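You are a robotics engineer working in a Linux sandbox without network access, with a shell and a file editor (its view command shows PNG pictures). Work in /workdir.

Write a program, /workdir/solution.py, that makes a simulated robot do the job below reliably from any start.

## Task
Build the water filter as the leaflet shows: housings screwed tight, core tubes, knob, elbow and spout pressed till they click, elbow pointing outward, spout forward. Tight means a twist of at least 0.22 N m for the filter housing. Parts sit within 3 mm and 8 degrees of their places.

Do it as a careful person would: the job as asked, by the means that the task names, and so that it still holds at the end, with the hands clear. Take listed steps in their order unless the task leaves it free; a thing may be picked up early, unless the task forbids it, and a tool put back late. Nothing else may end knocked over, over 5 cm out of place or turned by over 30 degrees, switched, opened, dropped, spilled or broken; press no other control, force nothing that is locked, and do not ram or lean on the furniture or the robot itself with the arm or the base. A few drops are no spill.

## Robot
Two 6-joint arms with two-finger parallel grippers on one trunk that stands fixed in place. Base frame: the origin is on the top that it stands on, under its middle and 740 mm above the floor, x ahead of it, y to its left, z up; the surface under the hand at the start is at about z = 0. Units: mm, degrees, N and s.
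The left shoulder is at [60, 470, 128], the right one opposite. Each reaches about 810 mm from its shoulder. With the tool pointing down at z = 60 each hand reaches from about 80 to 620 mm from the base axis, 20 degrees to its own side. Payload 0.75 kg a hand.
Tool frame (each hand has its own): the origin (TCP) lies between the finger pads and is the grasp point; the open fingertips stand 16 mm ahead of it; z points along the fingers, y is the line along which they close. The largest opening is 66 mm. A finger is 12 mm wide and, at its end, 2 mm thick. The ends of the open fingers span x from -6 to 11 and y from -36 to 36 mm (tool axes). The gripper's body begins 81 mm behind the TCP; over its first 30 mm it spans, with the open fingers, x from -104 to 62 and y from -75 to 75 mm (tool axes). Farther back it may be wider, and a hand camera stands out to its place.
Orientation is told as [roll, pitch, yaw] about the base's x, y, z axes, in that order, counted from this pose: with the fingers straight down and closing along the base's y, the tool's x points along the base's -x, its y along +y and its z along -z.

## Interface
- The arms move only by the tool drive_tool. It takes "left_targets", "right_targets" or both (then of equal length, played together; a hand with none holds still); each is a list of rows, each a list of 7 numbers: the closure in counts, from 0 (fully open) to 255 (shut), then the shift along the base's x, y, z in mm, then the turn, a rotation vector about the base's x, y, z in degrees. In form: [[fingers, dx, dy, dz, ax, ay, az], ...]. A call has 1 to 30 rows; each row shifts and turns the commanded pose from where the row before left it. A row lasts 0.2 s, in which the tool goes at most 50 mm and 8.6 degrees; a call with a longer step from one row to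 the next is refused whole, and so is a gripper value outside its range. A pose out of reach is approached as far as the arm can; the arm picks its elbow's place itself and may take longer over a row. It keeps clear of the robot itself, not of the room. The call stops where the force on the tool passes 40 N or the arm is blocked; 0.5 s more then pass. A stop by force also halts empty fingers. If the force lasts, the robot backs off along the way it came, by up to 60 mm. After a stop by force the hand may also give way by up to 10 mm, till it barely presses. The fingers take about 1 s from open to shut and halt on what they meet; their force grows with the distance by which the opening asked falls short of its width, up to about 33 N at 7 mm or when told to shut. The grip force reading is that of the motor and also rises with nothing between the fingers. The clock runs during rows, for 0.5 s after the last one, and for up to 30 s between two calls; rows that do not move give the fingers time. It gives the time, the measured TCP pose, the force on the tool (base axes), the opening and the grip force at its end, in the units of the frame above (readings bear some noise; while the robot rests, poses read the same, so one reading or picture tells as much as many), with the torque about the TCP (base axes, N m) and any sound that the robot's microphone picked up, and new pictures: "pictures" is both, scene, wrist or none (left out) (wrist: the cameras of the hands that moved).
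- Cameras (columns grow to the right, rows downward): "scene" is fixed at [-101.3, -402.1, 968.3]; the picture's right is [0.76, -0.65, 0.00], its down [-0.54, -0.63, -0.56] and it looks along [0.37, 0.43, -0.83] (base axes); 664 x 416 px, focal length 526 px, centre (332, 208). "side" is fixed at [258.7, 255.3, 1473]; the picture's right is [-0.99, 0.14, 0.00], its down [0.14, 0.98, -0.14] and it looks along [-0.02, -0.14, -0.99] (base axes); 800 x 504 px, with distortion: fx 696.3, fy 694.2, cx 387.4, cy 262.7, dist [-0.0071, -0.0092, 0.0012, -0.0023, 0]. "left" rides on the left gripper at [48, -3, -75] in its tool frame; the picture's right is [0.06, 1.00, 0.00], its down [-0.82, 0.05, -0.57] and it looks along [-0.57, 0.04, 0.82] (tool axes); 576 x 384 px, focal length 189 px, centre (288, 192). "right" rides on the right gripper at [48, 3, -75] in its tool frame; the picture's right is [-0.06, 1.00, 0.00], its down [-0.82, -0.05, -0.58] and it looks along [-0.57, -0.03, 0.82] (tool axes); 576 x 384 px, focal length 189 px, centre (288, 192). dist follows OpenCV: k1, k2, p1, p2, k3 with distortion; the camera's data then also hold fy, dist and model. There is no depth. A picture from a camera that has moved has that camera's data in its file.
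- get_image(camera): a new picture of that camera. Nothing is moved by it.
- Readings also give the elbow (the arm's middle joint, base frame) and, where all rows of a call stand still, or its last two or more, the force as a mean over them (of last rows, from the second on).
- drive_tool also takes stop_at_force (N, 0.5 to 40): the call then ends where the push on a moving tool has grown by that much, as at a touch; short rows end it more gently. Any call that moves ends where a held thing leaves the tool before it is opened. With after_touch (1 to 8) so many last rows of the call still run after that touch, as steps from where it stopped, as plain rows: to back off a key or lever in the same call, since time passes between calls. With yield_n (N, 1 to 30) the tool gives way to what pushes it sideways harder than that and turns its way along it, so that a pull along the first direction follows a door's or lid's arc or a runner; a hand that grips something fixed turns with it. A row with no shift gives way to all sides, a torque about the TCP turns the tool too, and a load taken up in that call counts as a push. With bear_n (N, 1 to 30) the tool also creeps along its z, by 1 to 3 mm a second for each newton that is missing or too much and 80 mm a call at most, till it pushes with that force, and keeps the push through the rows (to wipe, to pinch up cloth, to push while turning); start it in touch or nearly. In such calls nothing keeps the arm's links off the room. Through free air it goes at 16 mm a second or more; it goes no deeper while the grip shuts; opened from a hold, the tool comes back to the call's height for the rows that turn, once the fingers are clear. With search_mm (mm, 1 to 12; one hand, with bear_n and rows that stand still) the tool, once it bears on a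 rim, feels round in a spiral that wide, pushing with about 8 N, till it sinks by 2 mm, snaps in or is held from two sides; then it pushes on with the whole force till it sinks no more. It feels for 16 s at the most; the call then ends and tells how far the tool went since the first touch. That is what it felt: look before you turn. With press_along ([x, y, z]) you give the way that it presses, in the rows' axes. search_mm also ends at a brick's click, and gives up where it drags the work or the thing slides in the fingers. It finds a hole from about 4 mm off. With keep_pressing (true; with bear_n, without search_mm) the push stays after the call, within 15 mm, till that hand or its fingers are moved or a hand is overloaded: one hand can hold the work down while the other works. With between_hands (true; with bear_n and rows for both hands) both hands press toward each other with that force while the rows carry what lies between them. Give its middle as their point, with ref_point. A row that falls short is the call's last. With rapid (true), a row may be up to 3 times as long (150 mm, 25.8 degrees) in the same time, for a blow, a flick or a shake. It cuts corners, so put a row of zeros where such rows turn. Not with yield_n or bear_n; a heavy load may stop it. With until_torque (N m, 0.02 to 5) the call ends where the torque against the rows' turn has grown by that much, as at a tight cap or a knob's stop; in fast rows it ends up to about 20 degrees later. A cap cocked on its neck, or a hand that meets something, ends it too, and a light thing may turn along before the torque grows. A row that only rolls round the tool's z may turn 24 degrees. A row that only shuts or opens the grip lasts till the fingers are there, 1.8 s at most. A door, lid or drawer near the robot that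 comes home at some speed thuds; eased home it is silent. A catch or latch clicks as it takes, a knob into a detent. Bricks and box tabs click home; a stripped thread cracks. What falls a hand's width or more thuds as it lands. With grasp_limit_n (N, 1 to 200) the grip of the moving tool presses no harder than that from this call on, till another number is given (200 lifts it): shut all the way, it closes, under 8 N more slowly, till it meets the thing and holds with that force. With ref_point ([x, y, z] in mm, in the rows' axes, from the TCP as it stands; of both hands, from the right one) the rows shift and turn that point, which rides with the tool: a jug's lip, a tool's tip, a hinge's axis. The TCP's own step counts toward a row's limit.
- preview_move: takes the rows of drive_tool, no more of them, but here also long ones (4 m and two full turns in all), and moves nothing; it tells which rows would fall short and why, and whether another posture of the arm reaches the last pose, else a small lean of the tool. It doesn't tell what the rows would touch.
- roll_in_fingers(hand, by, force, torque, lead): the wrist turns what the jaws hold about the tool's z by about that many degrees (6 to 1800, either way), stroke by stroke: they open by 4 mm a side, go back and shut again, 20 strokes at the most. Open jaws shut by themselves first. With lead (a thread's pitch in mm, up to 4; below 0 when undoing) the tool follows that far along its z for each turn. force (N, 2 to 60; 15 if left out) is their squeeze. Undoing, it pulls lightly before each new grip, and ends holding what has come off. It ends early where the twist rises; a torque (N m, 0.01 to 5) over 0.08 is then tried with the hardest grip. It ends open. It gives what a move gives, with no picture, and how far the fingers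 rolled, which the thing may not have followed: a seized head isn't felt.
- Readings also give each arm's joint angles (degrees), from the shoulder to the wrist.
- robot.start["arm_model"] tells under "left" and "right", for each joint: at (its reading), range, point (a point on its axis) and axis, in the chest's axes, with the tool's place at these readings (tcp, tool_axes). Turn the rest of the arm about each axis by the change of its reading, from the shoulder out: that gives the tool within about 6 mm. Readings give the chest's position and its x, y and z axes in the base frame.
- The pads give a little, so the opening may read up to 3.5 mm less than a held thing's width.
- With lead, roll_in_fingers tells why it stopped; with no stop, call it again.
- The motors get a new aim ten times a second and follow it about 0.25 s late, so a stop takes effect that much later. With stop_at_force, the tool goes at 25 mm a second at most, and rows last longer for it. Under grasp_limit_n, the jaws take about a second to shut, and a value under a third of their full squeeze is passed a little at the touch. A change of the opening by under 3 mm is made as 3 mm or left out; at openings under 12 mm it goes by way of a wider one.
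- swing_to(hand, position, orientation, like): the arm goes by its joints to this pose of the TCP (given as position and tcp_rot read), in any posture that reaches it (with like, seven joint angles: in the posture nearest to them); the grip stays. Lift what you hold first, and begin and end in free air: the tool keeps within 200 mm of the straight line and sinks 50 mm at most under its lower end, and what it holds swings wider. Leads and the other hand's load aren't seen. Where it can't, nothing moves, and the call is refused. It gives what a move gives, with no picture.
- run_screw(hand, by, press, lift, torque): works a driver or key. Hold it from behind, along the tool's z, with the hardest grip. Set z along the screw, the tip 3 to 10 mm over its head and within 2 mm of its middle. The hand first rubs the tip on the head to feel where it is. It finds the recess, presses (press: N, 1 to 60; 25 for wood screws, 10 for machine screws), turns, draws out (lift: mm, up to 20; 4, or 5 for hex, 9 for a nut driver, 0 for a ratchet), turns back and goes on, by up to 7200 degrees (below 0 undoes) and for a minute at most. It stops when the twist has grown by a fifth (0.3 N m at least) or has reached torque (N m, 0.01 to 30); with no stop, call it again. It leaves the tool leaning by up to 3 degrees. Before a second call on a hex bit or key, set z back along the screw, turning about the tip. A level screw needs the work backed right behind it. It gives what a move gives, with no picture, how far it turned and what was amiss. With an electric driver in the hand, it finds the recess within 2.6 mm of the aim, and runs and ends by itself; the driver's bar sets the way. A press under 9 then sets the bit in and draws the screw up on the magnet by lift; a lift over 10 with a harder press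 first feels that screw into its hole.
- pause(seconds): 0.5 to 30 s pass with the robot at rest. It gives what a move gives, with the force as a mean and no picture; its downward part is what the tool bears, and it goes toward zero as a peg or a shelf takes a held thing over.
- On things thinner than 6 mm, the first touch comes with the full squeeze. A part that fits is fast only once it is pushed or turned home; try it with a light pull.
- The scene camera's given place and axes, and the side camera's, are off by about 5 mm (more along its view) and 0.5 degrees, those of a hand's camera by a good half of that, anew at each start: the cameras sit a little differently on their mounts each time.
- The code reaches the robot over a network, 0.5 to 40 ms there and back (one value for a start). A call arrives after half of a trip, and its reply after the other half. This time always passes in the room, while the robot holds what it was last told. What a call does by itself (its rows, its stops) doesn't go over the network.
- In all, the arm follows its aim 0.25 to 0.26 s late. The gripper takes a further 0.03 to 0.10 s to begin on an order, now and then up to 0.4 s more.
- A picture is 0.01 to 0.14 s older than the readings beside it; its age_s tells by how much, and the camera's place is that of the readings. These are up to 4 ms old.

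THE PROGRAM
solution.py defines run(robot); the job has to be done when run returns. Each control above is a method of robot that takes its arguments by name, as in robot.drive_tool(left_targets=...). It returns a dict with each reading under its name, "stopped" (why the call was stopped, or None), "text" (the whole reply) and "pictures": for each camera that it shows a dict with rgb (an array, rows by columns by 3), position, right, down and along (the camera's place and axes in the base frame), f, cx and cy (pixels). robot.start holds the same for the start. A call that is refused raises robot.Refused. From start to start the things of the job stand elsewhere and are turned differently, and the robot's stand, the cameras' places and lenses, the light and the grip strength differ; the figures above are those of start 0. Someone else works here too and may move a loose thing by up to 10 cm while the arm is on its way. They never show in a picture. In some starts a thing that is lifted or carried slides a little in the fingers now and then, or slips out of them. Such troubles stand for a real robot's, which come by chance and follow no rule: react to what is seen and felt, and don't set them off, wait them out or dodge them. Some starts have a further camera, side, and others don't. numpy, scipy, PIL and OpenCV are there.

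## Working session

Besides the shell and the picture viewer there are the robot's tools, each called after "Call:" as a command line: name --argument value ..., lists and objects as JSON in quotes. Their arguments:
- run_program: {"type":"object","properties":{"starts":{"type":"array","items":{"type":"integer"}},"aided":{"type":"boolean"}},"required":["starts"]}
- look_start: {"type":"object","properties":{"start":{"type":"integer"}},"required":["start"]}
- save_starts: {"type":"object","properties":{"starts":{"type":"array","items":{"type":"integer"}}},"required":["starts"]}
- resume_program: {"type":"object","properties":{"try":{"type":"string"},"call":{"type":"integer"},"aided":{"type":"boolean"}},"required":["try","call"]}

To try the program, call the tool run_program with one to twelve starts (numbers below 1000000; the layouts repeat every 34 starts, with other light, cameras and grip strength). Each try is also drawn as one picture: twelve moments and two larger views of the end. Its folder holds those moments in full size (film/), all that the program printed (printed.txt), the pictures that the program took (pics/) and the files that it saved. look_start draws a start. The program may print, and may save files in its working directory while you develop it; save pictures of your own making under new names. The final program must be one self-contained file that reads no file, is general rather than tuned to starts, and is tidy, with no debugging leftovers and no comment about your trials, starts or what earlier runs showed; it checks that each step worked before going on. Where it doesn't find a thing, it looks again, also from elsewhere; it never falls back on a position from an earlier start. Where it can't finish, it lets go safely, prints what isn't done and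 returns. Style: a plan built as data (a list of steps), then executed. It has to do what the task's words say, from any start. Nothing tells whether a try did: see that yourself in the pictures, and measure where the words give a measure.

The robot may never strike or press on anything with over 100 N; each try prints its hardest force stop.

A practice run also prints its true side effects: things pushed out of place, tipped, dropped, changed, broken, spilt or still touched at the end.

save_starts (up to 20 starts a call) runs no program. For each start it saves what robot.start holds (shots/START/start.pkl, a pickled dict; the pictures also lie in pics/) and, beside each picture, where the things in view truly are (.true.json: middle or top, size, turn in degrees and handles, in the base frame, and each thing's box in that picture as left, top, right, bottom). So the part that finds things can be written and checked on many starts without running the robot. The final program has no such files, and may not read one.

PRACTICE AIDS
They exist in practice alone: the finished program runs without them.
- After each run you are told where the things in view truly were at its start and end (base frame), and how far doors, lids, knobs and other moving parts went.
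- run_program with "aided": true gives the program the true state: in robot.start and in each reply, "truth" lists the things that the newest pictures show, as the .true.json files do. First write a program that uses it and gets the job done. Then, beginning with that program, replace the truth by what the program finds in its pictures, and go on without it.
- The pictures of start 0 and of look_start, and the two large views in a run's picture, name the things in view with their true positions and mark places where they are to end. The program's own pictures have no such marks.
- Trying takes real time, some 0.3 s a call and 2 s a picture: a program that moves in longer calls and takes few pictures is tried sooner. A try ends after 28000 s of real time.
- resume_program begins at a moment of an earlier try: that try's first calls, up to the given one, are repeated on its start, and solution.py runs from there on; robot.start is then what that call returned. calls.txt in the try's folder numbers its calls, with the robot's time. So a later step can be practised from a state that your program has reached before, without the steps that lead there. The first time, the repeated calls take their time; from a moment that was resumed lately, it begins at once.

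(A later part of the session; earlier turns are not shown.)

```bash
cd /workdir; cat src/view.py src/arm.py
```

```text
# ---------------------------------------------------------------- pictures and edge fitting

def camera_pose(picture):
    axes = np.array([picture["right"], picture["down"], picture["along"]], float).T
    return pose(Rotation.from_matrix(axes).as_matrix(), picture["position"])


class View:
    """A picture without distortion, scaled so that the table is (1, 1, 1), with its camera's pose T."""

    def __init__(self, picture, T=None, white=(1.0, 1.0, 1.0)):
        self.f, self.middle = float(picture["f"]), np.array([picture["cx"], picture["cy"]], float) - 0.5
        self.T = camera_pose(picture) if T is None else T
        rgb = np.ascontiguousarray(picture["rgb"])
        if picture.get("dist") is not None:
            lens = np.array([[self.f, 0, self.middle[0]], [0, picture.get("fy", self.f), self.middle[1]], [0, 0, 1]])
            square = lens.copy()
            square[1, 1] = self.f
            rgb = cv2.undistort(rgb, lens, np.array(picture["dist"], float), None, square)
        self.white = np.array(white, np.float32)
        self.image = cv2.GaussianBlur(rgb.astype(np.float32), (0, 0), 0.6) / self.white
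        self.usable = np.zeros(rgb.shape[:2], np.uint8)
        self.usable[2:-2, 2:-2] = 1

    @property
    def eye(self):
        return self.T[:3, 3]

    def balance(self, white):
        self.image, self.white = self.image * (self.white / white).astype(np.float32), np.array(white, np.float32)

    def blurred(self, pixels):
        other = copy.copy(self)
        other.image = cv2.GaussianBlur(self.image, (0, 0), pixels)
        return other

    def textured(self):
        """The picture with a fourth channel, which is 1 where it is smooth and 0.7 where it is not."""
        grey = self.image.mean(-1)
        broad = cv2.GaussianBlur(grey, (0, 0), 2.5)
        detail = np.abs(cv2.GaussianBlur(grey, (0, 0), 0.7) - broad) / np.maximum(broad, 0.5)
        return np.dstack([self.image, 1 - np.minimum(6 * cv2.GaussianBlur(detail, (0, 0), 1.5), 0.3)])

    def pixels(self, local):
        return self.middle + self.f * local[..., :2] / np.maximum(local[..., 2:], 1.0)

    def project(self, points):
        return self.pixels((np.asarray(points, float) - self.eye) @ self.T[:3, :3])

    def rays(self, pixels):
        d = np.c_[(pixels - self.middle) / self.f, np.ones(len(pixels))] @ self.T[:3, :3].T
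        return d / np.linalg.norm(d, axis=1, keepdims=True)

    def on_plane(self, pixels, z):
        d = self.rays(np.atleast_2d(np.asarray(pixels, float)))
        return self.eye + d * ((z - self.eye[2]) / np.minimum(d[:, 2:], -1e-3))

    def sees(self, pixels):
        h, w = self.usable.shape
        u, v = np.rint(np.clip(pixels[..., 0], 0, w - 1)), np.rint(np.clip(pixels[..., 1], 0, h - 1))
        return self.usable[v.astype(int), u.astype(int)] > 0

    def colours(self, pixels):
        flat = np.clip(pixels.reshape(-1, 2), -5, 5000).astype(np.float32)
        grid = np.zeros((-(-max(len(flat), 1) // 1024) * 1024, 2), np.float32)
        grid[:len(flat)] = flat
        out = cv2.remap(self.image, grid.reshape(-1, 1024, 2), None, cv2.INTER_LINEAR, borderMode=cv2.BORDER_REPLICATE)
        return out.reshape(-1, 3)[:len(flat)].reshape(*pixels.shape[:-1], 3)


def peaks(profiles, shifts, preference=1.0):
    """Place and height of the best peak of each column; the rows are half a pixel apart."""
    inner = profiles[1:-1]
    worth = np.minimum(inner, 2.0) * ((inner >= profiles[:-2]) & (inner > profiles[2:])) * preference
    row, column = worth.argmax(0) + 1, np.arange(profiles.shape[1])
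    a, b, c = (profiles[row + k, column] for k in (-1, 0, 1))
    return shifts[row] + 0.25 * np.clip((a - c) / np.minimum(a - 2 * b + c, -1e-6), -1, 1), b * (worth.max(0) > 0)


class Edges:
    """The edges of one body that a view should show, with the change of colour expected across each."""

    def __init__(self, view, body, others=(), spacing=2.5, stride=1.0):
        self.view, self.body, self.stride = view, body, stride
        points, ways, owner = body.outline(view.eye, spacing / view.f)
        world = apply(body.T, points)
        pixels = view.project(world)
        along = view.project(world + 0.2 * ways @ body.T[:3, :3].T) - pixels
        keep = view.sees(pixels) & ((world - view.eye) @ view.T[:3, 2] > 15) & (np.abs(along).sum(1) > 1e-4)
        points, owner, world, pixels, along = points[keep], owner[keep], world[keep], pixels[keep], along[keep]
        normal = np.c_[-along[:, 1], along[:, 0]] / np.linalg.norm(along, axis=1, keepdims=True)
        n, scene = len(points), [body, *others]
        offsets = np.array([-0.1, 0.1, -1.3, 1.3])[:, None, None]
        depth, colour, who = cast(scene, view.eye, view.rays((pixels + offsets * normal).reshape(-1, 2)))
        depth, colour, who = depth.reshape(4, n), np.minimum(colour, 255 / view.white).reshape(4, n, 3), who.reshape(4, n)
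        far = np.linalg.norm(world - view.eye, axis=1)
        radius = np.array([getattr(s, "radius", 0.0) for s in body.solids])[owner]
        slack = 1.0 + 0.004 * far + 1.3 * np.sqrt(0.2 * radius * far / view.f)
        mine = ((np.abs(depth[:2] - far) < slack) & (who[:2] == 0)).any(0) & (depth[:2].min(0) > far - slack)
        fine, change = colour[1] - colour[0], colour[3] - colour[2]
        size = np.linalg.norm(change, axis=1)
        plain = (size > 0.17) & (np.sum(fine * change, axis=1) > 0.4 * size ** 2)
        rim = (who[0] != who[1]) | (np.abs(depth[0] - depth[1]) > 2 * slack + 2)
        shiny = np.array([is_shiny(solid) for solid in body.solids])[owner]
        vague = rim & (shiny | ((size < 0.4) & (np.ptp(change, axis=1) < 0.12) & (colour[2].min(1) > 0.6)))
        size[vague], change[vague] = 0.25, 0.25 / np.sqrt(3)
        normal[vague & (depth[1] < depth[0])] *= -1
        keep = mine & (vague | (plain & ~shiny))
        self.points, self.normal, self.owner, self.size = points[keep], normal[keep], owner[keep], size[keep]
        self.change, self.unknown = change[keep] / size[keep, None], vague[keep]
        self.found, self.weight = pixels[keep], np.zeros(keep.sum())

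    def __len__(self):
        return len(self.points)

    def strength(self, pixels):
        """How well the picture shows the expected step at these pixels (edges on the last axis but one)."""
        beyond = self.view.colours(pixels + self.stride * self.normal)
        step = beyond - self.view.colours(pixels - self.stride * self.normal)
        signed = np.sum(step * self.change, axis=-1)
        signed -= 0.5 * np.linalg.norm(step - signed[..., None] * self.change, axis=-1)
        if self.unknown.any():
            some = self.unknown
            outside = pixels[..., some, None, :] + self.normal[some, None] * (self.stride + np.array([[1.2], [2.6]]))
            rough = np.linalg.norm(self.view.colours(outside) - beyond[..., some, None, :], axis=-1).max(-1)
            signed[..., some] = np.linalg.norm(step[..., some, :], axis=-1) - 0.02 - rough
        return signed / (0.1 + 0.3 * self.size) * self.view.sees(pixels)

    def support(self, poses):
        """Share of the edges that the picture shows, for each of several poses of the body."""
        if not len(self):
            return np.zeros(len(poses))
        poses = inv(self.view.T) @ np.asarray(poses)
        local = self.points @ poses[:, :3, :3].transpose(0, 2, 1) + poses[:, None, :3, 3]
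        return np.clip(self.strength(self.view.pixels(local)), -0.3, 1).mean(1)

    def match(self, T, width):
        """Look across each edge for its place in the picture, with the body at T."""
        if not len(self):
            return
        pixels = self.view.project(apply(T, self.points))
        shifts = np.arange(-width - 0.5, width + 0.75, 0.5)
        profile = self.strength(pixels + shifts[:, None, None] * self.normal)
        shift, height = peaks(profile, shifts, np.exp(-0.5 * (shifts[1:-1, None] / width) ** 2))
        self.found, self.weight = pixels + shift[:, None] * self.normal, np.clip((height - 0.15) / 0.6, 0, 1)

    def misses(self, T, camera=None):
        """Pixel distance of each matched edge from the model's, with the body at T."""
        relative = inv(self.view.T if camera is None else camera) @ T
        return np.sum((self.view.pixels(apply(relative, self.points)) - self.found) * self.normal, axis=1)

    def agreement(self, T, slack):
        return float(np.sum(np.minimum(2 * self.weight, 1) * (np.abs(self.misses(T)) < slack)))


def solve(misses, weights, x, prior, scale, rounds=3):
    """Robust Gauss-Newton: make misses(x) small, with x known to within prior of zero."""
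    x, known = np.array(x, float), np.diag(1.0 / np.asarray(prior, float) ** 2)
    steps = np.diag(np.minimum(np.asarray(prior, float), 1.0) * 1e-3)
    r = misses(x)
    J = np.array([(misses(x + s) - r) / s.sum() for s in steps]).T
    for _ in range(rounds):
        w = weights / (1 + (r / scale) ** 2) ** 2
        information = (J.T * w) @ J + known
        change = -np.linalg.solve(information, J.T @ (w * r) + known @ x)
        x, r = x + change, r + J @ change
    return x, information


def fit(views, body, others, prior, begin=None, widths=(4, 2.5, 1.5, 1.5), place=None, slack=1.0):
    """Refine a body's pose on the edges in the views. Returns the pose, and the count of edges that agree and in all."""
    place = place or (lambda x: nudged(body.T, x, body.centre))
    x = np.zeros(len(prior)) if begin is None else begin
    for turn_index, width in enumerate(widths):
        if turn_index != len(widths) - 1:
            sets = [e for e in (Edges(v, body.moved(place(x)), others) for v in views) if len(e)]
        if not sets:
            return body.T, 0.0, 0
        for edges in sets:
            edges.match(place(x), width)
        x, _ = solve(lambda y: np.concatenate([e.misses(place(y)) for e in sets]),
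                     np.concatenate([e.weight for e in sets]), x, prior, 0.6 * width, 4)
    return place(x), sum(e.agreement(place(x), slack) for e in sets), sum(len(e) for e in sets)


# ---------------------------------------------------------------- the arms

PAD_X, FINGERTIP, FULL_OPENING = 3.0, 16.0, 66.0
STIFFNESS = np.array([90.0, 165.0, 180.0, 22.0, 55.0, 12.0])
JITTER = np.array([0.08, 0.1, 0.1, 0.12, 0.12, 0.12])
LOWEST, HIGHEST = np.array([-170, -98, 24, -110, 12, -166]), np.array([170, 66, 170, 110, 121, 166])


class Interrupted(Exception):
    """The robot ended a move early."""


def hand_spheres(opening):
    """Spheres (x, y, z, radius) in the tool frame that cover the fingers and then the hand."""
    finger = []
    for z in (15.0, 10.0, 3.0, -6.0, -18.0, -33.0, -50.0, -68.0):
        back = min(FINGERTIP - z, 66) / 66
        radius = 1.0 + 4.0 * back
        for x in np.linspace(-0.5 - 21 * back, 7.4 + 12 * back, 3):
            finger += [(x, opening / 2 + y, z, radius) for y in (radius + 5 * back ** 2, 1 + 25 * back)]
    finger = np.array(finger)
    bar = [(x, y, -92, 23) for x in (-8, 8) for y in (-60, -40, -20, 0, 20, 40, 60)]
    rest = [(54, 0, -83, 19), (-92, 0, -120, 36), (-55, 0, -125, 22), (0, 0, -130, 42), (0, 0, -165, 42), (0, 0, -200, 45)]
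    return np.vstack([finger, finger * (1, -1, 1, 1), bar, rest])


def reading(reply, hand):
    return pose(Rotation.from_euler("xyz", reply[hand + "_tcp_rot"], degrees=True).as_matrix() @ TOOL_DOWN,
                reply[hand + "_position"])


class Arm:
    """Moves one soft arm to true poses: it allows for the joints' offsets, sag and friction, and learns the latter."""

    def __init__(self, robot, hand):
        self.robot, self.hand, self.reply = robot, hand, robot.start
        self.kin = Kinematics(robot.start, hand)
        self.side = np.sign(self.kin.shoulder[1])
        self.offset, self.learnt = np.zeros(6), {1: np.zeros(6), -1: np.zeros(6)}
        self.aim = reading(robot.start, hand)
        self.mount = inv(self.aim) @ camera_pose(robot.start["pictures"][hand])
        self.closure, self.heard = 0.0, ""
        self.part, self.grip, self.carried = None, None, None

    @property
    def q(self):
        return self.kin.inverse(reading(self.reply, self.hand)) + self.offset

    @property
    def T(self):
        return self.kin.forward(self.q)

    @property
    def width(self):
        return self.reply[self.hand + "_width"]

    def allows(self, q):
        return np.all((q - self.offset > LOWEST) & (q - self.offset < HIGHEST), axis=-1)

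    def body(self):
        """The moving links, as they stand."""
        q = self.q
        T, points, _ = self.kin.chain(q)
        knee = self.kin.shoulder + turn(EZ, q[0]) @ turn(EY, q[1]) @ EZ * 300
        solids = [rod(points[0], knee, 25, BLACK), rod(knee, points[2], 42, BLACK), rod(points[2], points[3], 34, BLACK),
                  Tube(44, -235, -111, BLACK, 0, T), Box((-30, -80, -111), (64, 80, -50), BLACK, T),
                  Box((-125, -28, -150), (-30, 28, -88), BLACK, T), Box((-14, -50, -50), (18, 50, 18), BLACK, T)]
        return Body(self.hand + " arm", solids, np.eye(4))

    def lag(self, q, way):
        """How far each joint's command has to lead to move it that way (+1 or -1), or to hold it (0)."""
        lever = self.kin.upper * np.sin(np.radians(q[1] + self.kin.crank)) + self.kin.fore * np.sin(np.radians(q[1] + q[2]))
        up = np.array([0.11, 0.6 - 0.0018 * lever, 0.1, 0.21, 0.17, 0.18]) + self.learnt[1]
        down = np.array([-0.11, -0.45 - 0.0041 * lever, -0.75, -0.21, -0.3, -0.18]) + self.learnt[-1]
        return (up + down) / 2 + way * (up - down) / 2

    def learn(self, way, before):
        """Correct the friction bands from where a free move came to rest."""
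        q = self.q
        lag = self.kin.inverse(self.aim) + self.offset - q
        moved = way * (q - before) > 0.15
        beyond = np.maximum(lag - self.lag(q, 1), 0) + np.minimum(lag - self.lag(q, -1), 0)
        error = np.clip(np.where(moved, lag - self.lag(q, way), beyond), -1.5, 1.5)
        gain = np.where(np.abs(error) > 0.4, 0.7, 0.35)
        for edge in (1, -1):
            self.learnt[edge] += error * gain * np.where(np.where(moved, way, np.sign(beyond)) == edge, 1.0, 0.4)

    def note(self, reply):
        self.reply = reply
        self.heard += " " + str(reply.get("sound", "")) + " ".join(l for l in reply["text"].split("\n") if "click" in l)
        if "commanded pose is now the measured one" in reply["text"]:
            self.aim = reading(reply, self.hand)
        return reply

    def play(self, commands, picture=False, still=0, **options):
        """Send joint commands as rows, and then some rows that stand still."""
        rows, aim = [], self.aim
        for q in commands:
            T = self.kin.forward(q - self.offset)
            step, aim = difference(T, aim), T
            count = int(max(np.linalg.norm(step[:3]) / 48, np.linalg.norm(step[3:]) / 8.4)) + 1
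            rows += [[self.closure, *(step / count).tolist()]] * count
        rows += [[self.closure] + [0.0] * 6] * still
        for first in range(0, len(rows), 30):
            some = rows[first:first + 30]
            shown = "wrist" if picture and first + 30 >= len(rows) else "none"
            for row in some:
                self.aim = nudged(self.aim, np.array(row[1:]))
            reply = self.note(self.robot.drive_tool(**{self.hand + "_targets": some}, pictures=shown, **options))
            if reply["stopped"] or "out of reach" in reply["text"]:
                trace("interrupted", self.hand, reply["stopped"], reply["text"])  # dbg
                raise Interrupted(reply["stopped"] or "out of reach")

    def swing(self, T):
        """Go by the joints to a pose as it is read, which also makes the commanded pose known."""
        angles = Rotation.from_matrix(T[:3, :3] @ TOOL_DOWN).as_euler("xyz", degrees=True)
        self.aim = T
        self.note(self.robot.swing_to(hand=self.hand, position=T[:3, 3].tolist(), orientation=angles.tolist()))

    def follow(self, path, picture=False, free=True, **options):
        """Pass through joint poses, taking up each joint's friction before it has to move or turn back."""
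        commands, last, way, turned_at = [], self.q, np.zeros(6), self.q
        for index, q in enumerate(path):
            change = q - last
            ahead = path[min(index + 2, len(path) - 1)] - last
            new = np.where(np.abs(change) > 0.08, np.sign(change), np.where(np.abs(ahead) > 0.12, np.sign(ahead), way))
            if index == 0 or new[1] != way[1]:
                commands.append(last + self.lag(last, new))
            turned_at = np.where(new != way, last, turned_at)
            commands.append(q + self.lag(q, new))
            last, way = q, new
        self.play(commands, picture, still=int(picture), **options)
        if free:
            self.learn(way, turned_at)

    def line(self, goal, step=20.0, start=None):
        """Joint poses along the straight way to a tool pose."""
        T = self.T if start is None else start
        change = difference(goal, T)
        count = int(max(np.linalg.norm(change[:3]) / step, np.linalg.norm(change[3:]) / 7)) + 1
        return [self.kin.inverse(nudged(T, change * k / count)) for k in range(1, count + 1)]

    def nudge(self, goal, point, tolerance, free=True):
        """One small step toward a tool pose, with the joints that bring a point of the tool there most surely."""
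        q, T = self.q, self.T
        J = np.radians(self.kin.jacobian(q))
        J = np.vstack([J[:3] + np.cross(J[3:].T, T[:3, :3] @ point).T, np.degrees(J[3:])]) / tolerance[:, None]
        wanted, options = difference(goal, T, point) / tolerance, []
        for chosen in itertools.product((0, 1), repeat=6):
            A = J * chosen
            change = np.linalg.solve(A.T @ A + 0.05 * np.eye(6), A.T @ wanted)
            options.append((np.sum((A @ change - wanted) ** 2) + 0.6 * np.sum((A * JITTER) ** 2) + 1e3 * (not any(chosen)), change))
        change = min(options, key=lambda option: option[0])[1]
        way = np.sign(change) * (np.abs(change) > 1e-6)
        self.play([q + self.lag(q, way), q + change + self.lag(q, way)])
        if free:
            self.learn(way, q)

    def settle(self, goal, point=(0, 0, 0), across=0.6, height=1.5, lean=0.8, tries=5):
        """Nudge until a point of the tool is where the goal has it. Returns the distance that is left sideways."""
        tolerance = np.array([across, across, height, lean, lean, 2 * lean])
        for attempt in range(tries + 1):
            error = difference(goal, self.T, point)
            trace("settle", attempt, error)  # dbg
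            scaled = error / tolerance / (1 + 0.15 * attempt)
            if attempt == tries or max(np.hypot(*scaled[:2]), np.abs(scaled[2:]).max()) < 1:
                return np.hypot(*error[:2])
            self.nudge(goal, point, tolerance)

    def push(self, goal, force, point=(0, 0, 0), rows=4):
        """Lean toward a tool pose and beyond it, so that a point of the tool would press there with a force (N, base axes)."""
        start, q = self.q, self.kin.inverse(goal)
        torque = self.kin.jacobian(q).T @ np.r_[force, np.cross(goal[:3, :3] @ point, force)] / 1000
        change = q + np.degrees(torque / STIFFNESS) - start
        lead = self.lag(q, np.clip(change / 0.3, -1, 1))
        now = self.kin.inverse(self.aim) + self.offset - lead - start
        done = np.clip(now @ change / max(change @ change, 1e-6), 0, 1)
        self.play([start + lead + change * share for share in np.linspace(done, 1, rows + 1)], still=1)

    def relax(self):
        """Let the arm rest where it is, pressing on nothing."""
        self.play([self.q + self.lag(self.q, 0)])

    def open_to(self, opening):
        """Set the opening for the rows to come."""
        self.closure = float(np.clip(255 * (1 - opening / FULL_OPENING), 0, 255))

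    def fingers(self, opening, squeeze=200.0, picture=False):
        self.open_to(opening)
        self.play([], picture, still=2, grasp_limit_n=squeeze)
```

```bash
cd /workdir; cat src/plan.py src/sight.py src/find.py
```

```text
# ---------------------------------------------------------------- choosing grasps and ways

TURNS = np.array([spun(a) for a in range(0, 360, 15)])
FAR = 25.0


def robot_fixtures(arms):
    """The parts of the robot that stand on the table: its mast and the arms' feet."""
    mast = [Tube(50, 0, 36, GREY), Tube(42, 36, 110, BLACK), rod((0, 0, 90), (-180, 0, 640), 26, BLACK)]
    feet = [Tube(108, 0, 16, BLACK), Tube(60, 16, 160, BLACK), Box((-200, -48, 0), (0, 48, 58), BLACK)]
    return [Body("mast", mast, np.eye(4))] + [Body("foot", feet, at(*arm.kin.shoulder[:2])) for arm in arms]


def clearances(bodies, poses, spheres):
    """For each pose of a set of spheres, their least distance (up to FAR) from the table and from each body."""
    points = spheres[:, :3] @ poses[:, :3, :3].transpose(0, 2, 1) + poses[:, None, :3, 3]
    flat, radii = points.reshape(-1, 3), np.tile(spheres[:, 3], len(poses))
    least = [np.minimum((points[..., 2] - spheres[:, 3]).min(1), FAR)]
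    for body in bodies:
        away = flat - apply(body.T, body.centre)
        near = np.flatnonzero(np.einsum("ij,ij->i", away, away) < (body.reach + radii + FAR) ** 2)
        if len(near):
            gaps = np.full(len(flat), FAR)
            gaps[near] = np.minimum(body.gap(flat[near], FAR + radii[near]) - radii[near], FAR)
            least.append(gaps.reshape(len(poses), -1).min(1))
    return np.array(least).T


def self_clearance(arm, poses, q):
    """How far the hand stays from its own forearm and upper arm."""
    spheres = hand_spheres(FULL_OPENING)[-20:-3]
    points = spheres[:, :3] @ poses[:, :3, :3].transpose(0, 2, 1) + poses[:, None, :3, 3]
    yaw, lean = np.radians(q[:, 0]), np.radians(q[:, 1] + arm.kin.crank)
    elbow = arm.kin.shoulder + arm.kin.upper * np.c_[np.sin(lean) * np.cos(yaw), np.sin(lean) * np.sin(yaw), np.cos(lean)]
    wrist = poses[:, :3, 3] - poses[:, :3, 2] * arm.kin.hand
    least = np.full(len(poses), np.inf)
    for a, b in ((elbow, 0.2 * elbow + 0.8 * wrist), (arm.kin.shoulder + 0 * elbow, elbow)):
        along, to = (b - a)[:, None], points - a[:, None]
        share = np.clip(np.sum(to * along, -1) / np.sum(along * along, -1), 0, 1)
        least = np.minimum(least, (np.linalg.norm(to - share[..., None] * along, axis=-1) - spheres[:, 3] - 30).min(1))
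    return least


class Grasps:
    """All ways to hold a kind of part: tool poses in its frame, by class (grip and tilt) and by turn about its axis."""

    def __init__(self, kind):
        self.classes = [(grip, sign * tilt) for grip in kind.grips for tilt in grip.tilts for sign in (1, -1) if tilt or sign > 0]
        self.tools = np.array([TURNS @ hand_pose((0, 0, grip.height), 0, tilt) @ at(-PAD_X, 0, grip.depth - FINGERTIP)
                               for grip, tilt in self.classes])
        itself = Body(kind.name, kind.solids, at(0, 0, 1000))
        self.cost = np.array([grip.cost + np.where(clearances([itself], itself.T @ tools, hand_spheres(grip.width + 2)).min(1) > 0.4, 0, np.inf)
                              for (grip, _), tools in zip(self.classes, self.tools)])


def approach_opening(grip):
    return min(grip.width + 16, FULL_OPENING)


def release_opening(grip):
    return min(grip.width + 10, FULL_OPENING)


def pose_costs(arm, tools, opening, rise, bodies):
    """What it costs an arm to stand at each tool pose and that much above it; infinite where it can't."""
    raised = at(0, 0, rise) @ tools
    q, above = arm.kin.inverse(tools), arm.kin.inverse(raised)
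    tilt = np.degrees(np.arccos(np.clip(-tools[:, 2, 2], -1, 1)))
    good = np.flatnonzero(arm.allows(q) & arm.allows(above) & (tilt < 96) & (np.abs(tools[:, 2, 1]) < 0.13))
    cost = np.full(len(tools), np.inf)
    if len(good):
        q, above, tilt = q[good], above[good], tilt[good]
        gaps = clearances(bodies, tools[good], hand_spheres(opening))
        own = np.minimum(self_clearance(arm, tools[good], q), self_clearance(arm, raised[good], above))
        price = (tilt / 35) ** 2 + np.sum(2 * np.clip(1 - gaps[:, 1:] / 10, 0, 1) ** 2, axis=1)
        price += (np.maximum(45 - above[:, 2], 0) / 16) ** 2 + (np.maximum(30 - q[:, 4], 0) / 12) ** 2
        price += (q[:, 3] / 70) ** 2 + 0.3 * (q[:, 5] / 120) ** 2 + 2 * np.clip(1 - own / 20, 0, 1) ** 2
        cost[good] = np.where((gaps.min(1) > 0.8) & (own > 3), price, np.inf)
    return cost


def grasp_costs(arm, kind, T, opening, rise, bodies):
    """The cost of each of a kind's grasps, with the part at T."""
    grasps, costs = kind.grasps, np.full(kind.grasps.cost.shape, np.inf)
    for grip in kind.grips:
        rows = [k for k, (other, _) in enumerate(grasps.classes) if other is grip]
        usable = np.isfinite(grasps.cost[rows])
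        some = np.full(usable.shape, np.inf)
        some[usable] = pose_costs(arm, T @ grasps.tools[rows][usable], opening(grip), rise, bodies)
        costs[rows] = some
    return costs


def best_transfer(kind, take, leave, any_turn):
    """Cost, class and turn of the cheapest grasp that serves both for taking a part and for leaving it."""
    total = take + kind.grasps.cost + (leave.min(1, keepdims=True) if any_turn else leave)
    index = np.unravel_index(total.argmin(), total.shape)
    return total[index], index


def part_spheres(part):
    """Spheres that cover a part, in its own frame."""
    spheres = []
    for solid in part.solids:
        size = min(solid.radius, 9.0)
        for z in np.linspace(solid.z0, solid.z1, int((solid.z1 - solid.z0) / 14) + 2):
            ring = TURNS[::3, :3, 0] * (solid.radius - 0.5 * size) + z * EZ if solid.radius > 9 else [z * EZ]
            spheres += [(*p, 0.7 * size) for p in apply(solid.frame, ring)]
    return np.array(spheres)


def lifted(arm, q, level):
    """The joint pose with the tool raised to a level, and drawn in if the arm is too short for that."""
    T = arm.kin.forward(q)
    T[2, 3] = max(T[2, 3], level)
    inward = -turn(EZ, q[0]) @ EX
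    for shift in sorted(range(-200, 300, 10), key=abs):
        up = arm.kin.inverse(at(*(inward * shift)) @ T)
        if arm.allows(up):
            return up
    return q


def between(arm, a, b, step=38.0):
    """Joint poses from a to b, at most a row apart."""
    shares = np.linspace(0, 1, 9)
    poses = [arm.kin.forward(a + (b - a) * s) for s in shares]
    steps = np.array([difference(B, A) for A, B in zip(poses, poses[1:])])
    count = int(8 * max(np.linalg.norm(steps[:, :3], axis=1).max() / step, np.linalg.norm(steps[:, 3:], axis=1).max() / 7.6)) + 1
    return [a + (b - a) * k / count for k in range(1, count + 1)]


def route(arm, goal, bodies, margin=20.0):
    """A way to a tool pose: up as far as is needed, across, and down."""
    start, end = arm.q, arm.kin.inverse(goal)
    spheres = hand_spheres(max(arm.width, FULL_OPENING * (1 - arm.closure / 255)))
    if arm.part:
        held = part_spheres(arm.part)
        spheres = np.vstack([spheres, np.c_[apply(arm.carried, held[:, :3]), held[:, 3]]])
    options = []
    for level in np.arange(min(arm.T[2, 3], goal[2, 3]), 420, 20):
        a, b = lifted(arm, start, level), lifted(arm, end, level)
        across = np.array([a] + between(arm, a, b, 18))
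        poses = np.array([arm.kin.forward(q) for q in across])
        gap = min(clearances(bodies, poses, spheres).min(), self_clearance(arm, poses, across).min() + margin)
        options.append((min(gap, margin) - 1e-3 * level, a, b))
        if gap >= margin:
            break
    gap, a, b = max(options, key=lambda option: option[0])
    if gap < 15: trace("route", round(gap, 1), len(options))  # dbg
    legs = [(start, a, 30), (a, b, 38), (b, end, 25)]
    return [q for p, r, step in legs if np.abs(p - r).max() > 1e-6 for q in between(arm, p, r, step)] or [end]


# ---------------------------------------------------------------- the cameras

FINGER_OUTLINE = np.array([(21.1, 29.8, -48), (8.3, 0.5, 16.8), (-1.4, 0, 15.3), (-27.2, 7.1, -56)])


def finger_outline(width, side):
    """Corners of one finger's silhouette, in the tool frame."""
    return (FINGER_OUTLINE + (0, width / 2, 0)) * (1, side, 1)


def table_colour(views):
    """The usual colour of the work top in some views of one camera."""
    x, y = np.meshgrid(np.arange(60, 480, 12.0), np.arange(-400, 400, 12.0))
    points, samples = np.c_[x.ravel(), y.ravel(), 0 * x.ravel()], []
    for view in views:
        pixels = view.project(points)
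        samples.append(view.colours(pixels[view.sees(pixels)]) * view.white)
    samples = np.vstack(samples)
    plain = (samples.min(1) > 0.6 * samples.max(1)) & (samples.mean(1) > 40)
    return np.percentile(samples[plain], 45, axis=0) if plain.sum() > 20 else views[0].white


def hide_fingers(view, tool, width):
    for side in (1, -1):
        corners = view.project(apply(tool, finger_outline(width, side)))
        border = view.middle[0] + 400 * side
        polygon = np.vstack([(border, corners[0, 1] - 25), corners, (corners[3, 0], 500), (border, 500)]).astype(np.int32)
        cv2.fillPoly(view.usable, [polygon], 0)
        cv2.polylines(view.usable, [polygon], True, 0, 5)


def hide_bodies(view, bodies):
    h, w = view.usable.shape
    u, v = np.meshgrid(np.arange(4, w, 8.0), np.arange(4, h, 8.0))
    covered = (cast(bodies, view.eye, view.rays(np.c_[u.ravel(), v.ravel()]))[2] >= 0).reshape(u.shape).astype(np.uint8)
    view.usable[cv2.resize(cv2.dilate(covered, np.ones((3, 3))), (w, h), interpolation=cv2.INTER_NEAREST) > 0] = 0


def fit_mount(views, mount, width):
    """A hand camera's true pose in its tool frame, from the outline of the fingers. Returns it and how sure it is."""
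    view = copy.copy(views[0])
    view.image, view.T = np.median([v.image for v in views], axis=0), mount
    points, ways = [], []
    for side in (1, -1):
        corners = finger_outline(width, side)
        for a, b, shares in zip(corners, corners[1:], ((0.15, 0.93, 16), (0.25, 0.75, 4), (0.06, 0.9, 16))):
            points.append(a + np.linspace(*shares)[:, None] * (b - a))
            ways += [side * unit(b - a)] * shares[2]
    points, x = np.vstack(points), np.zeros(6)
    for reach in (16, 10, 5, 3, 2):
        view.T = nudged(mount, x)
        pixels = view.project(points)
        along = view.project(points + 0.2 * np.array(ways)) - pixels
        normal = np.c_[-along[:, 1], along[:, 0]] / np.linalg.norm(along, axis=1, keepdims=True)
        shifts = np.arange(-reach, reach + 0.1, 0.5)
        grey = {d: view.colours(pixels + (shifts[:, None, None] + d) * normal).mean(-1) for d in (-2, -1, 1, 2)}
        shift, height = peaks((grey[1] - grey[-1]) * (grey[-2] < 0.45 * grey[2]), shifts)
        found = pixels + shift[:, None] * normal
        x, information = solve(lambda y: np.sum((view.pixels(apply(inv(nudged(mount, y)), points)) - found) * normal, axis=1),
                               2.0 * (height > 0.12), x, (3, 3, 3, 0.3, 0.3, 0.3), 0.3 * reach)
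    trace("mount", x, np.mean(height > 0.12))  # dbg
    return nudged(mount, x)


def locate(view, body, others, reach):
    """A body's pose as one hand camera sees it, when the camera's aim may be off by reach pixels."""
    coarse = view.blurred(1.2)
    edges, shifts = Edges(coarse, body, others, 5, stride=2), np.arange(-reach, reach + 1, 3) / view.f
    turns = Rotation.from_rotvec([(a, b, roll) for a in shifts for b in shifts for roll in np.radians((-6, -3, 0, 3, 6))]).as_matrix()
    poses = view.T @ np.array([pose(R) for R in turns]) @ inv(view.T) @ body.T
    best = body.moved(poses[edges.support(poses).argmax()])
    return fit([view], best, others, (20, 20, 20, 8, 8, 8), widths=(6, 4, 3, 2, 1.5, 1.5))


def calibrate(arms, base, sightings):
    """Fit the joints' offsets and the base's place to sightings of it: (arm, joint readings, base's pose in the camera)."""
    def place(x):
        return nudged(base.T, np.array([x[0], x[1], 0, 0, 0, x[2]]))

    def misses(x):
        offsets = dict(zip(arms, x[3:].reshape(-1, 6)))
        return np.concatenate([difference(arm.kin.forward(q + offsets[arm]) @ arm.mount @ seen, place(x), (0, 0, BASE_TOP))
                               / (1, 1, 1, 0.35, 0.35, 0.3) for arm, q, seen in sightings])

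    x = np.r_[0, 0, 0, np.concatenate([arm.offset for arm in arms])]
    for scale in (30, 8, 3, 3):
        x, _ = solve(misses, 1.0, x, [12, 12, 3] + [2, 0.8, 0.8, 4, 2.5, 4] * len(arms), scale)
    for arm, offset in zip(arms, x[3:].reshape(-1, 6)):
        arm.offset = offset
    trace("calibrated", len(sightings), x, misses(x).reshape(-1, 6).std(0))  # dbg
    return place(x)


# ---------------------------------------------------------------- finding things

TABLE_AREA = ((-30.0, -470.0), (720.0, 660.0))
ALL_TURNS, HEIGHTS = range(0, 360, 12), (6.0, 16.0, 29.0, 48.0, 70.0, 116.0)


def tinged(colours):
    """Colours with their hue stressed over their brightness."""
    return 2.2 * colours - 1.2 * colours.mean(-1, keepdims=True)


class Overhead:
    """Plan views of an area, made from several views; at each height the things that end there show sharply."""

    def __init__(self, views, area=TABLE_AREA, step=2.5):
        self.views, self.step, self.layers, self.known = views, step, {}, []
        self.x, self.y = np.meshgrid(*(np.arange(a, b, step) for a, b in zip(*area)), indexing="ij")

    def layer(self, z):
        """Colour and smoothness of the plane at a height, and where it is seen at all."""
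        if z not in self.layers:
            points = np.stack([self.x, self.y, z + 0 * self.x], -1).astype(np.float32)
            values, coarseness = [], []
            for view in self.views:
                local = (points - view.eye.astype(np.float32)) @ view.T[:3, :3].astype(np.float32)
                pixels = view.pixels(local)
                grain = np.einsum("ijk,ijk->ij", local, local) / view.f / max(view.eye[2] - z, 1)
                values.append(cv2.remap(view.textured(), pixels.astype(np.float32), None, cv2.INTER_LINEAR))
                coarseness.append(np.where(view.sees(pixels) & (local[..., 2] > 20) & (grain < 6), grain, np.inf))
            best = np.argsort(coarseness, axis=0)[:5]
            seen = np.isfinite(np.take_along_axis(np.array(coarseness), best, 0))
            ranked = np.sort(np.where(seen[..., None], np.take_along_axis(np.array(values), best[..., None], 0), np.inf), axis=0)
            count = seen.sum(0)[None, ..., None]
            middle = (np.take_along_axis(ranked, np.maximum(count - 1, 0) // 2, 0) + np.take_along_axis(ranked, count // 2, 0))[0] / 2
            self.layers[z] = np.where(count[0] > 0, middle, 1).astype(np.float32), count[0, ..., 0] > 0
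        return self.layers[z]

    def under(self, body, margin):
        """Where a body stands, or within a margin of it."""
        covered = np.zeros(self.x.shape, np.uint8)
        for solid in body.solids:
            corners = apply(body.T @ solid.frame, solid.outline(np.zeros(3), 6.0)[0])
            if corners[:, 2].min() < 60:
                cells = np.rint((corners[:, :2] - (self.x[0, 0], self.y[0, 0])) / self.step).astype(np.int32)
                cv2.fillConvexPoly(covered, cv2.convexHull(cells[:, ::-1].copy()), 1)
        size = 2 * int(margin / self.step) + 1
        return cv2.dilate(covered, cv2.getStructuringElement(cv2.MORPH_ELLIPSE, (size, size))) > 0

    def explain(self, bodies):
        """From now on, take what looks like these bodies in their places for bare table."""
        self.known += [(self.under(body, 6), body.name) for body in bodies]

    def explain_surroundings(self):
        """From now on, pass over all wide areas that are darker than the table."""
        dark = (self.layer(HEIGHTS[0])[0][..., :3].mean(-1) < 0.62).astype(np.uint8)
        disc = {mm: cv2.getStructuringElement(cv2.MORPH_ELLIPSE, (int(mm / self.step) | 1,) * 2) for mm in (36, 70)}
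        wide = cv2.morphologyEx(cv2.blur(255 * dark, (int(30 / self.step),) * 2) // 150, cv2.MORPH_OPEN, disc[70])
        self.known.append((cv2.dilate(wide, disc[36]) > 0, "surroundings"))

    def unexplained(self, z):
        image = self.layer(z)[0].copy()
        hue = image[..., :3] / np.maximum(image[..., :3].mean(-1, keepdims=True), 0.05)
        for covered, name in self.known:
            if name == "rack":
                covered = covered & (np.linalg.norm(hue - np.divide(WOOD, np.mean(WOOD)), axis=-1) < 0.27)
            elif name == "base":
                covered = covered & (np.ptp(hue, axis=-1) < 0.6)
            image[covered] = 1
        return image


def stencil(body, step):
    """A body's plan view with a margin of table: colours, weights, and the usual height of what shows."""
    half = int((np.hypot(*apply(body.T, body.centre)[:2]) + body.reach + 12) / step)
    x, y = np.meshgrid(*[(np.arange(-2 * half - 1, 2 * half + 1) + 0.5) * step / 2] * 2, indexing="ij")
    rays = np.c_[x.ravel(), y.ravel(), np.full(x.size, -5000.0)]
    depth, colours, who = cast([body], np.array([0, 0, 5000.0]), rays / np.linalg.norm(rays, axis=1, keepdims=True))
    size = (2 * half + 1,) * 2
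    colours = cv2.GaussianBlur(colours.reshape(*x.shape, 3).astype(np.float32), (0, 0), 3 / step)
    inside = cv2.resize((who == 0).reshape(x.shape).astype(np.float32), size, interpolation=cv2.INTER_AREA)
    weights = cv2.dilate(inside, cv2.getStructuringElement(cv2.MORPH_ELLIPSE, (11, 11) if is_shiny(body.solids[0]) else (7, 7)))
    return cv2.resize(colours, size, interpolation=cv2.INTER_AREA), weights / weights.sum(), np.percentile(5000 - depth[who == 0], 60)


def candidates(overhead, body, turns, count):
    """The likeliest poses of a body that rests on a top as its own pose says, each with its likeness."""
    colours, weights, height = stencil(body, overhead.step)
    half, image = len(weights) // 2, overhead.unexplained(min(HEIGHTS, key=lambda z: abs(z - height)))
    if is_shiny(body.solids[0]):
        image, colours = image[..., 3:], np.maximum(4 * cv2.GaussianBlur(colours, (0, 0), 1.4)[..., :1] - 3, 0.7)
    else:
        image, colours = tinged(image[..., :3]), tinged(colours)
    usual = np.tensordot(weights, colours, 2)
    energy = np.sum(weights[..., None] * (colours - usual) ** 2)
    powers = np.dstack([image, np.sum(image ** 2, axis=-1)])
    best, yaws = np.full(overhead.x.shape, -np.inf), np.zeros(overhead.x.shape)
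    for yaw in turns:
        turning = cv2.getRotationMatrix2D((half, half), yaw, 1)
        pattern = cv2.warpAffine(np.dstack([weights[..., None] * (colours - usual), weights]), turning, weights.shape)
        means = cv2.filter2D(powers, -1, pattern[..., -1] / pattern[..., -1].sum())
        shared = sum(cv2.filter2D(image[..., c], -1, pattern[..., c]) for c in range(len(usual)))
        scatter = means[..., -1] + np.sum(0.3 * (means[..., :-1] - usual) ** 2 - means[..., :-1] ** 2, axis=-1)
        likeness = 2 * shared / (energy + scatter)
        yaws[likeness > best], best = yaw, np.maximum(best, likeness)
    found = []
    for _ in range(count):
        k = np.unravel_index(best.argmax(), best.shape)
        found.append((best[k], at(overhead.x[k], overhead.y[k]) @ spun(yaws[k]) @ body.T))
        best[np.hypot(overhead.x - overhead.x[k], overhead.y - overhead.y[k]) < max(0.5 * body.reach, 12)] = -np.inf
    return found


def sweep(views, body, others, poses):
    """Of many poses near the body's own, the one whose edges the views bear out best."""
    sets = [Edges(view.blurred(1.2), body, others, 4, stride=1.5) for view in views]
    support = [sum(len(edges) * edges.support(some) for edges in sets) for some in np.array_split(poses, len(poses) // 1000 + 1)]
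    return poses[np.concatenate(support).argmax()]


def spread(T, xs, ys, yaws=(0,)):
    """A pose shifted over a grid, and turned about its own upright."""
    turned = [pose(turn(EZ, yaw) @ T[:3, :3], T[:3, 3]) for yaw in yaws]
    shifts = np.zeros((len(xs) * len(ys), 1, 4, 4))
    shifts[:, 0, :2, 3] = list(itertools.product(xs, ys))
    return (shifts + turned).reshape(-1, 4, 4)


def nearest_views(views, body, count):
    """The views that show a body largest."""
    middle, ranked = apply(body.T, body.centre), []
    around = middle + 0.6 * body.reach * np.vstack([np.zeros(3), np.eye(3), -np.eye(3)])
    for view in views:
        share = np.mean(view.sees(view.project(around)))
        if share > 0.5 and (middle - view.eye) @ view.T[:3, 2] > 20:
            ranked.append((np.linalg.norm(middle - view.eye) / view.f / share ** 2, len(ranked), view))
    return [view for _, _, view in sorted(ranked)[:count]]


def hue_miss(views, body, others):
    """How far the hue that the views show on a body is from its own."""
    misses = []
    for view in views:
        middle = apply(body.T, body.centre)
        steps = np.linspace(-1, 1, 15) * view.f * body.reach / np.linalg.norm(middle - view.eye)
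        pixels = view.project(middle) + np.array(list(itertools.product(steps, steps)))
        pixels = pixels[view.sees(pixels)]
        _, expected, who = cast([body, *others], view.eye, view.rays(pixels))
        seen, expected = view.colours(pixels[who == 0]) + 0.15, expected[who == 0] + 0.15
        misses += list(np.linalg.norm(seen / seen.mean(1, keepdims=True) - expected / expected.mean(1, keepdims=True), axis=1))
    return np.median(misses) if misses else 1.0


def examine(views, body, others, prior=(4, 4, 0.7, 0.3, 0.3, 6), widths=(4, 2.5, 2)):
    """Fit a guessed pose to the views that show it best. Returns how well they bear it out (0 to 1), and the pose."""
    views = nearest_views(views, body, 4)
    T, agreed, count = fit(views, body, others, prior, widths=widths, slack=1.3)
    return agreed / (count + 12) * np.clip(2 - hue_miss(views, body.moved(T), others) / 0.25, 0, 1), T
```

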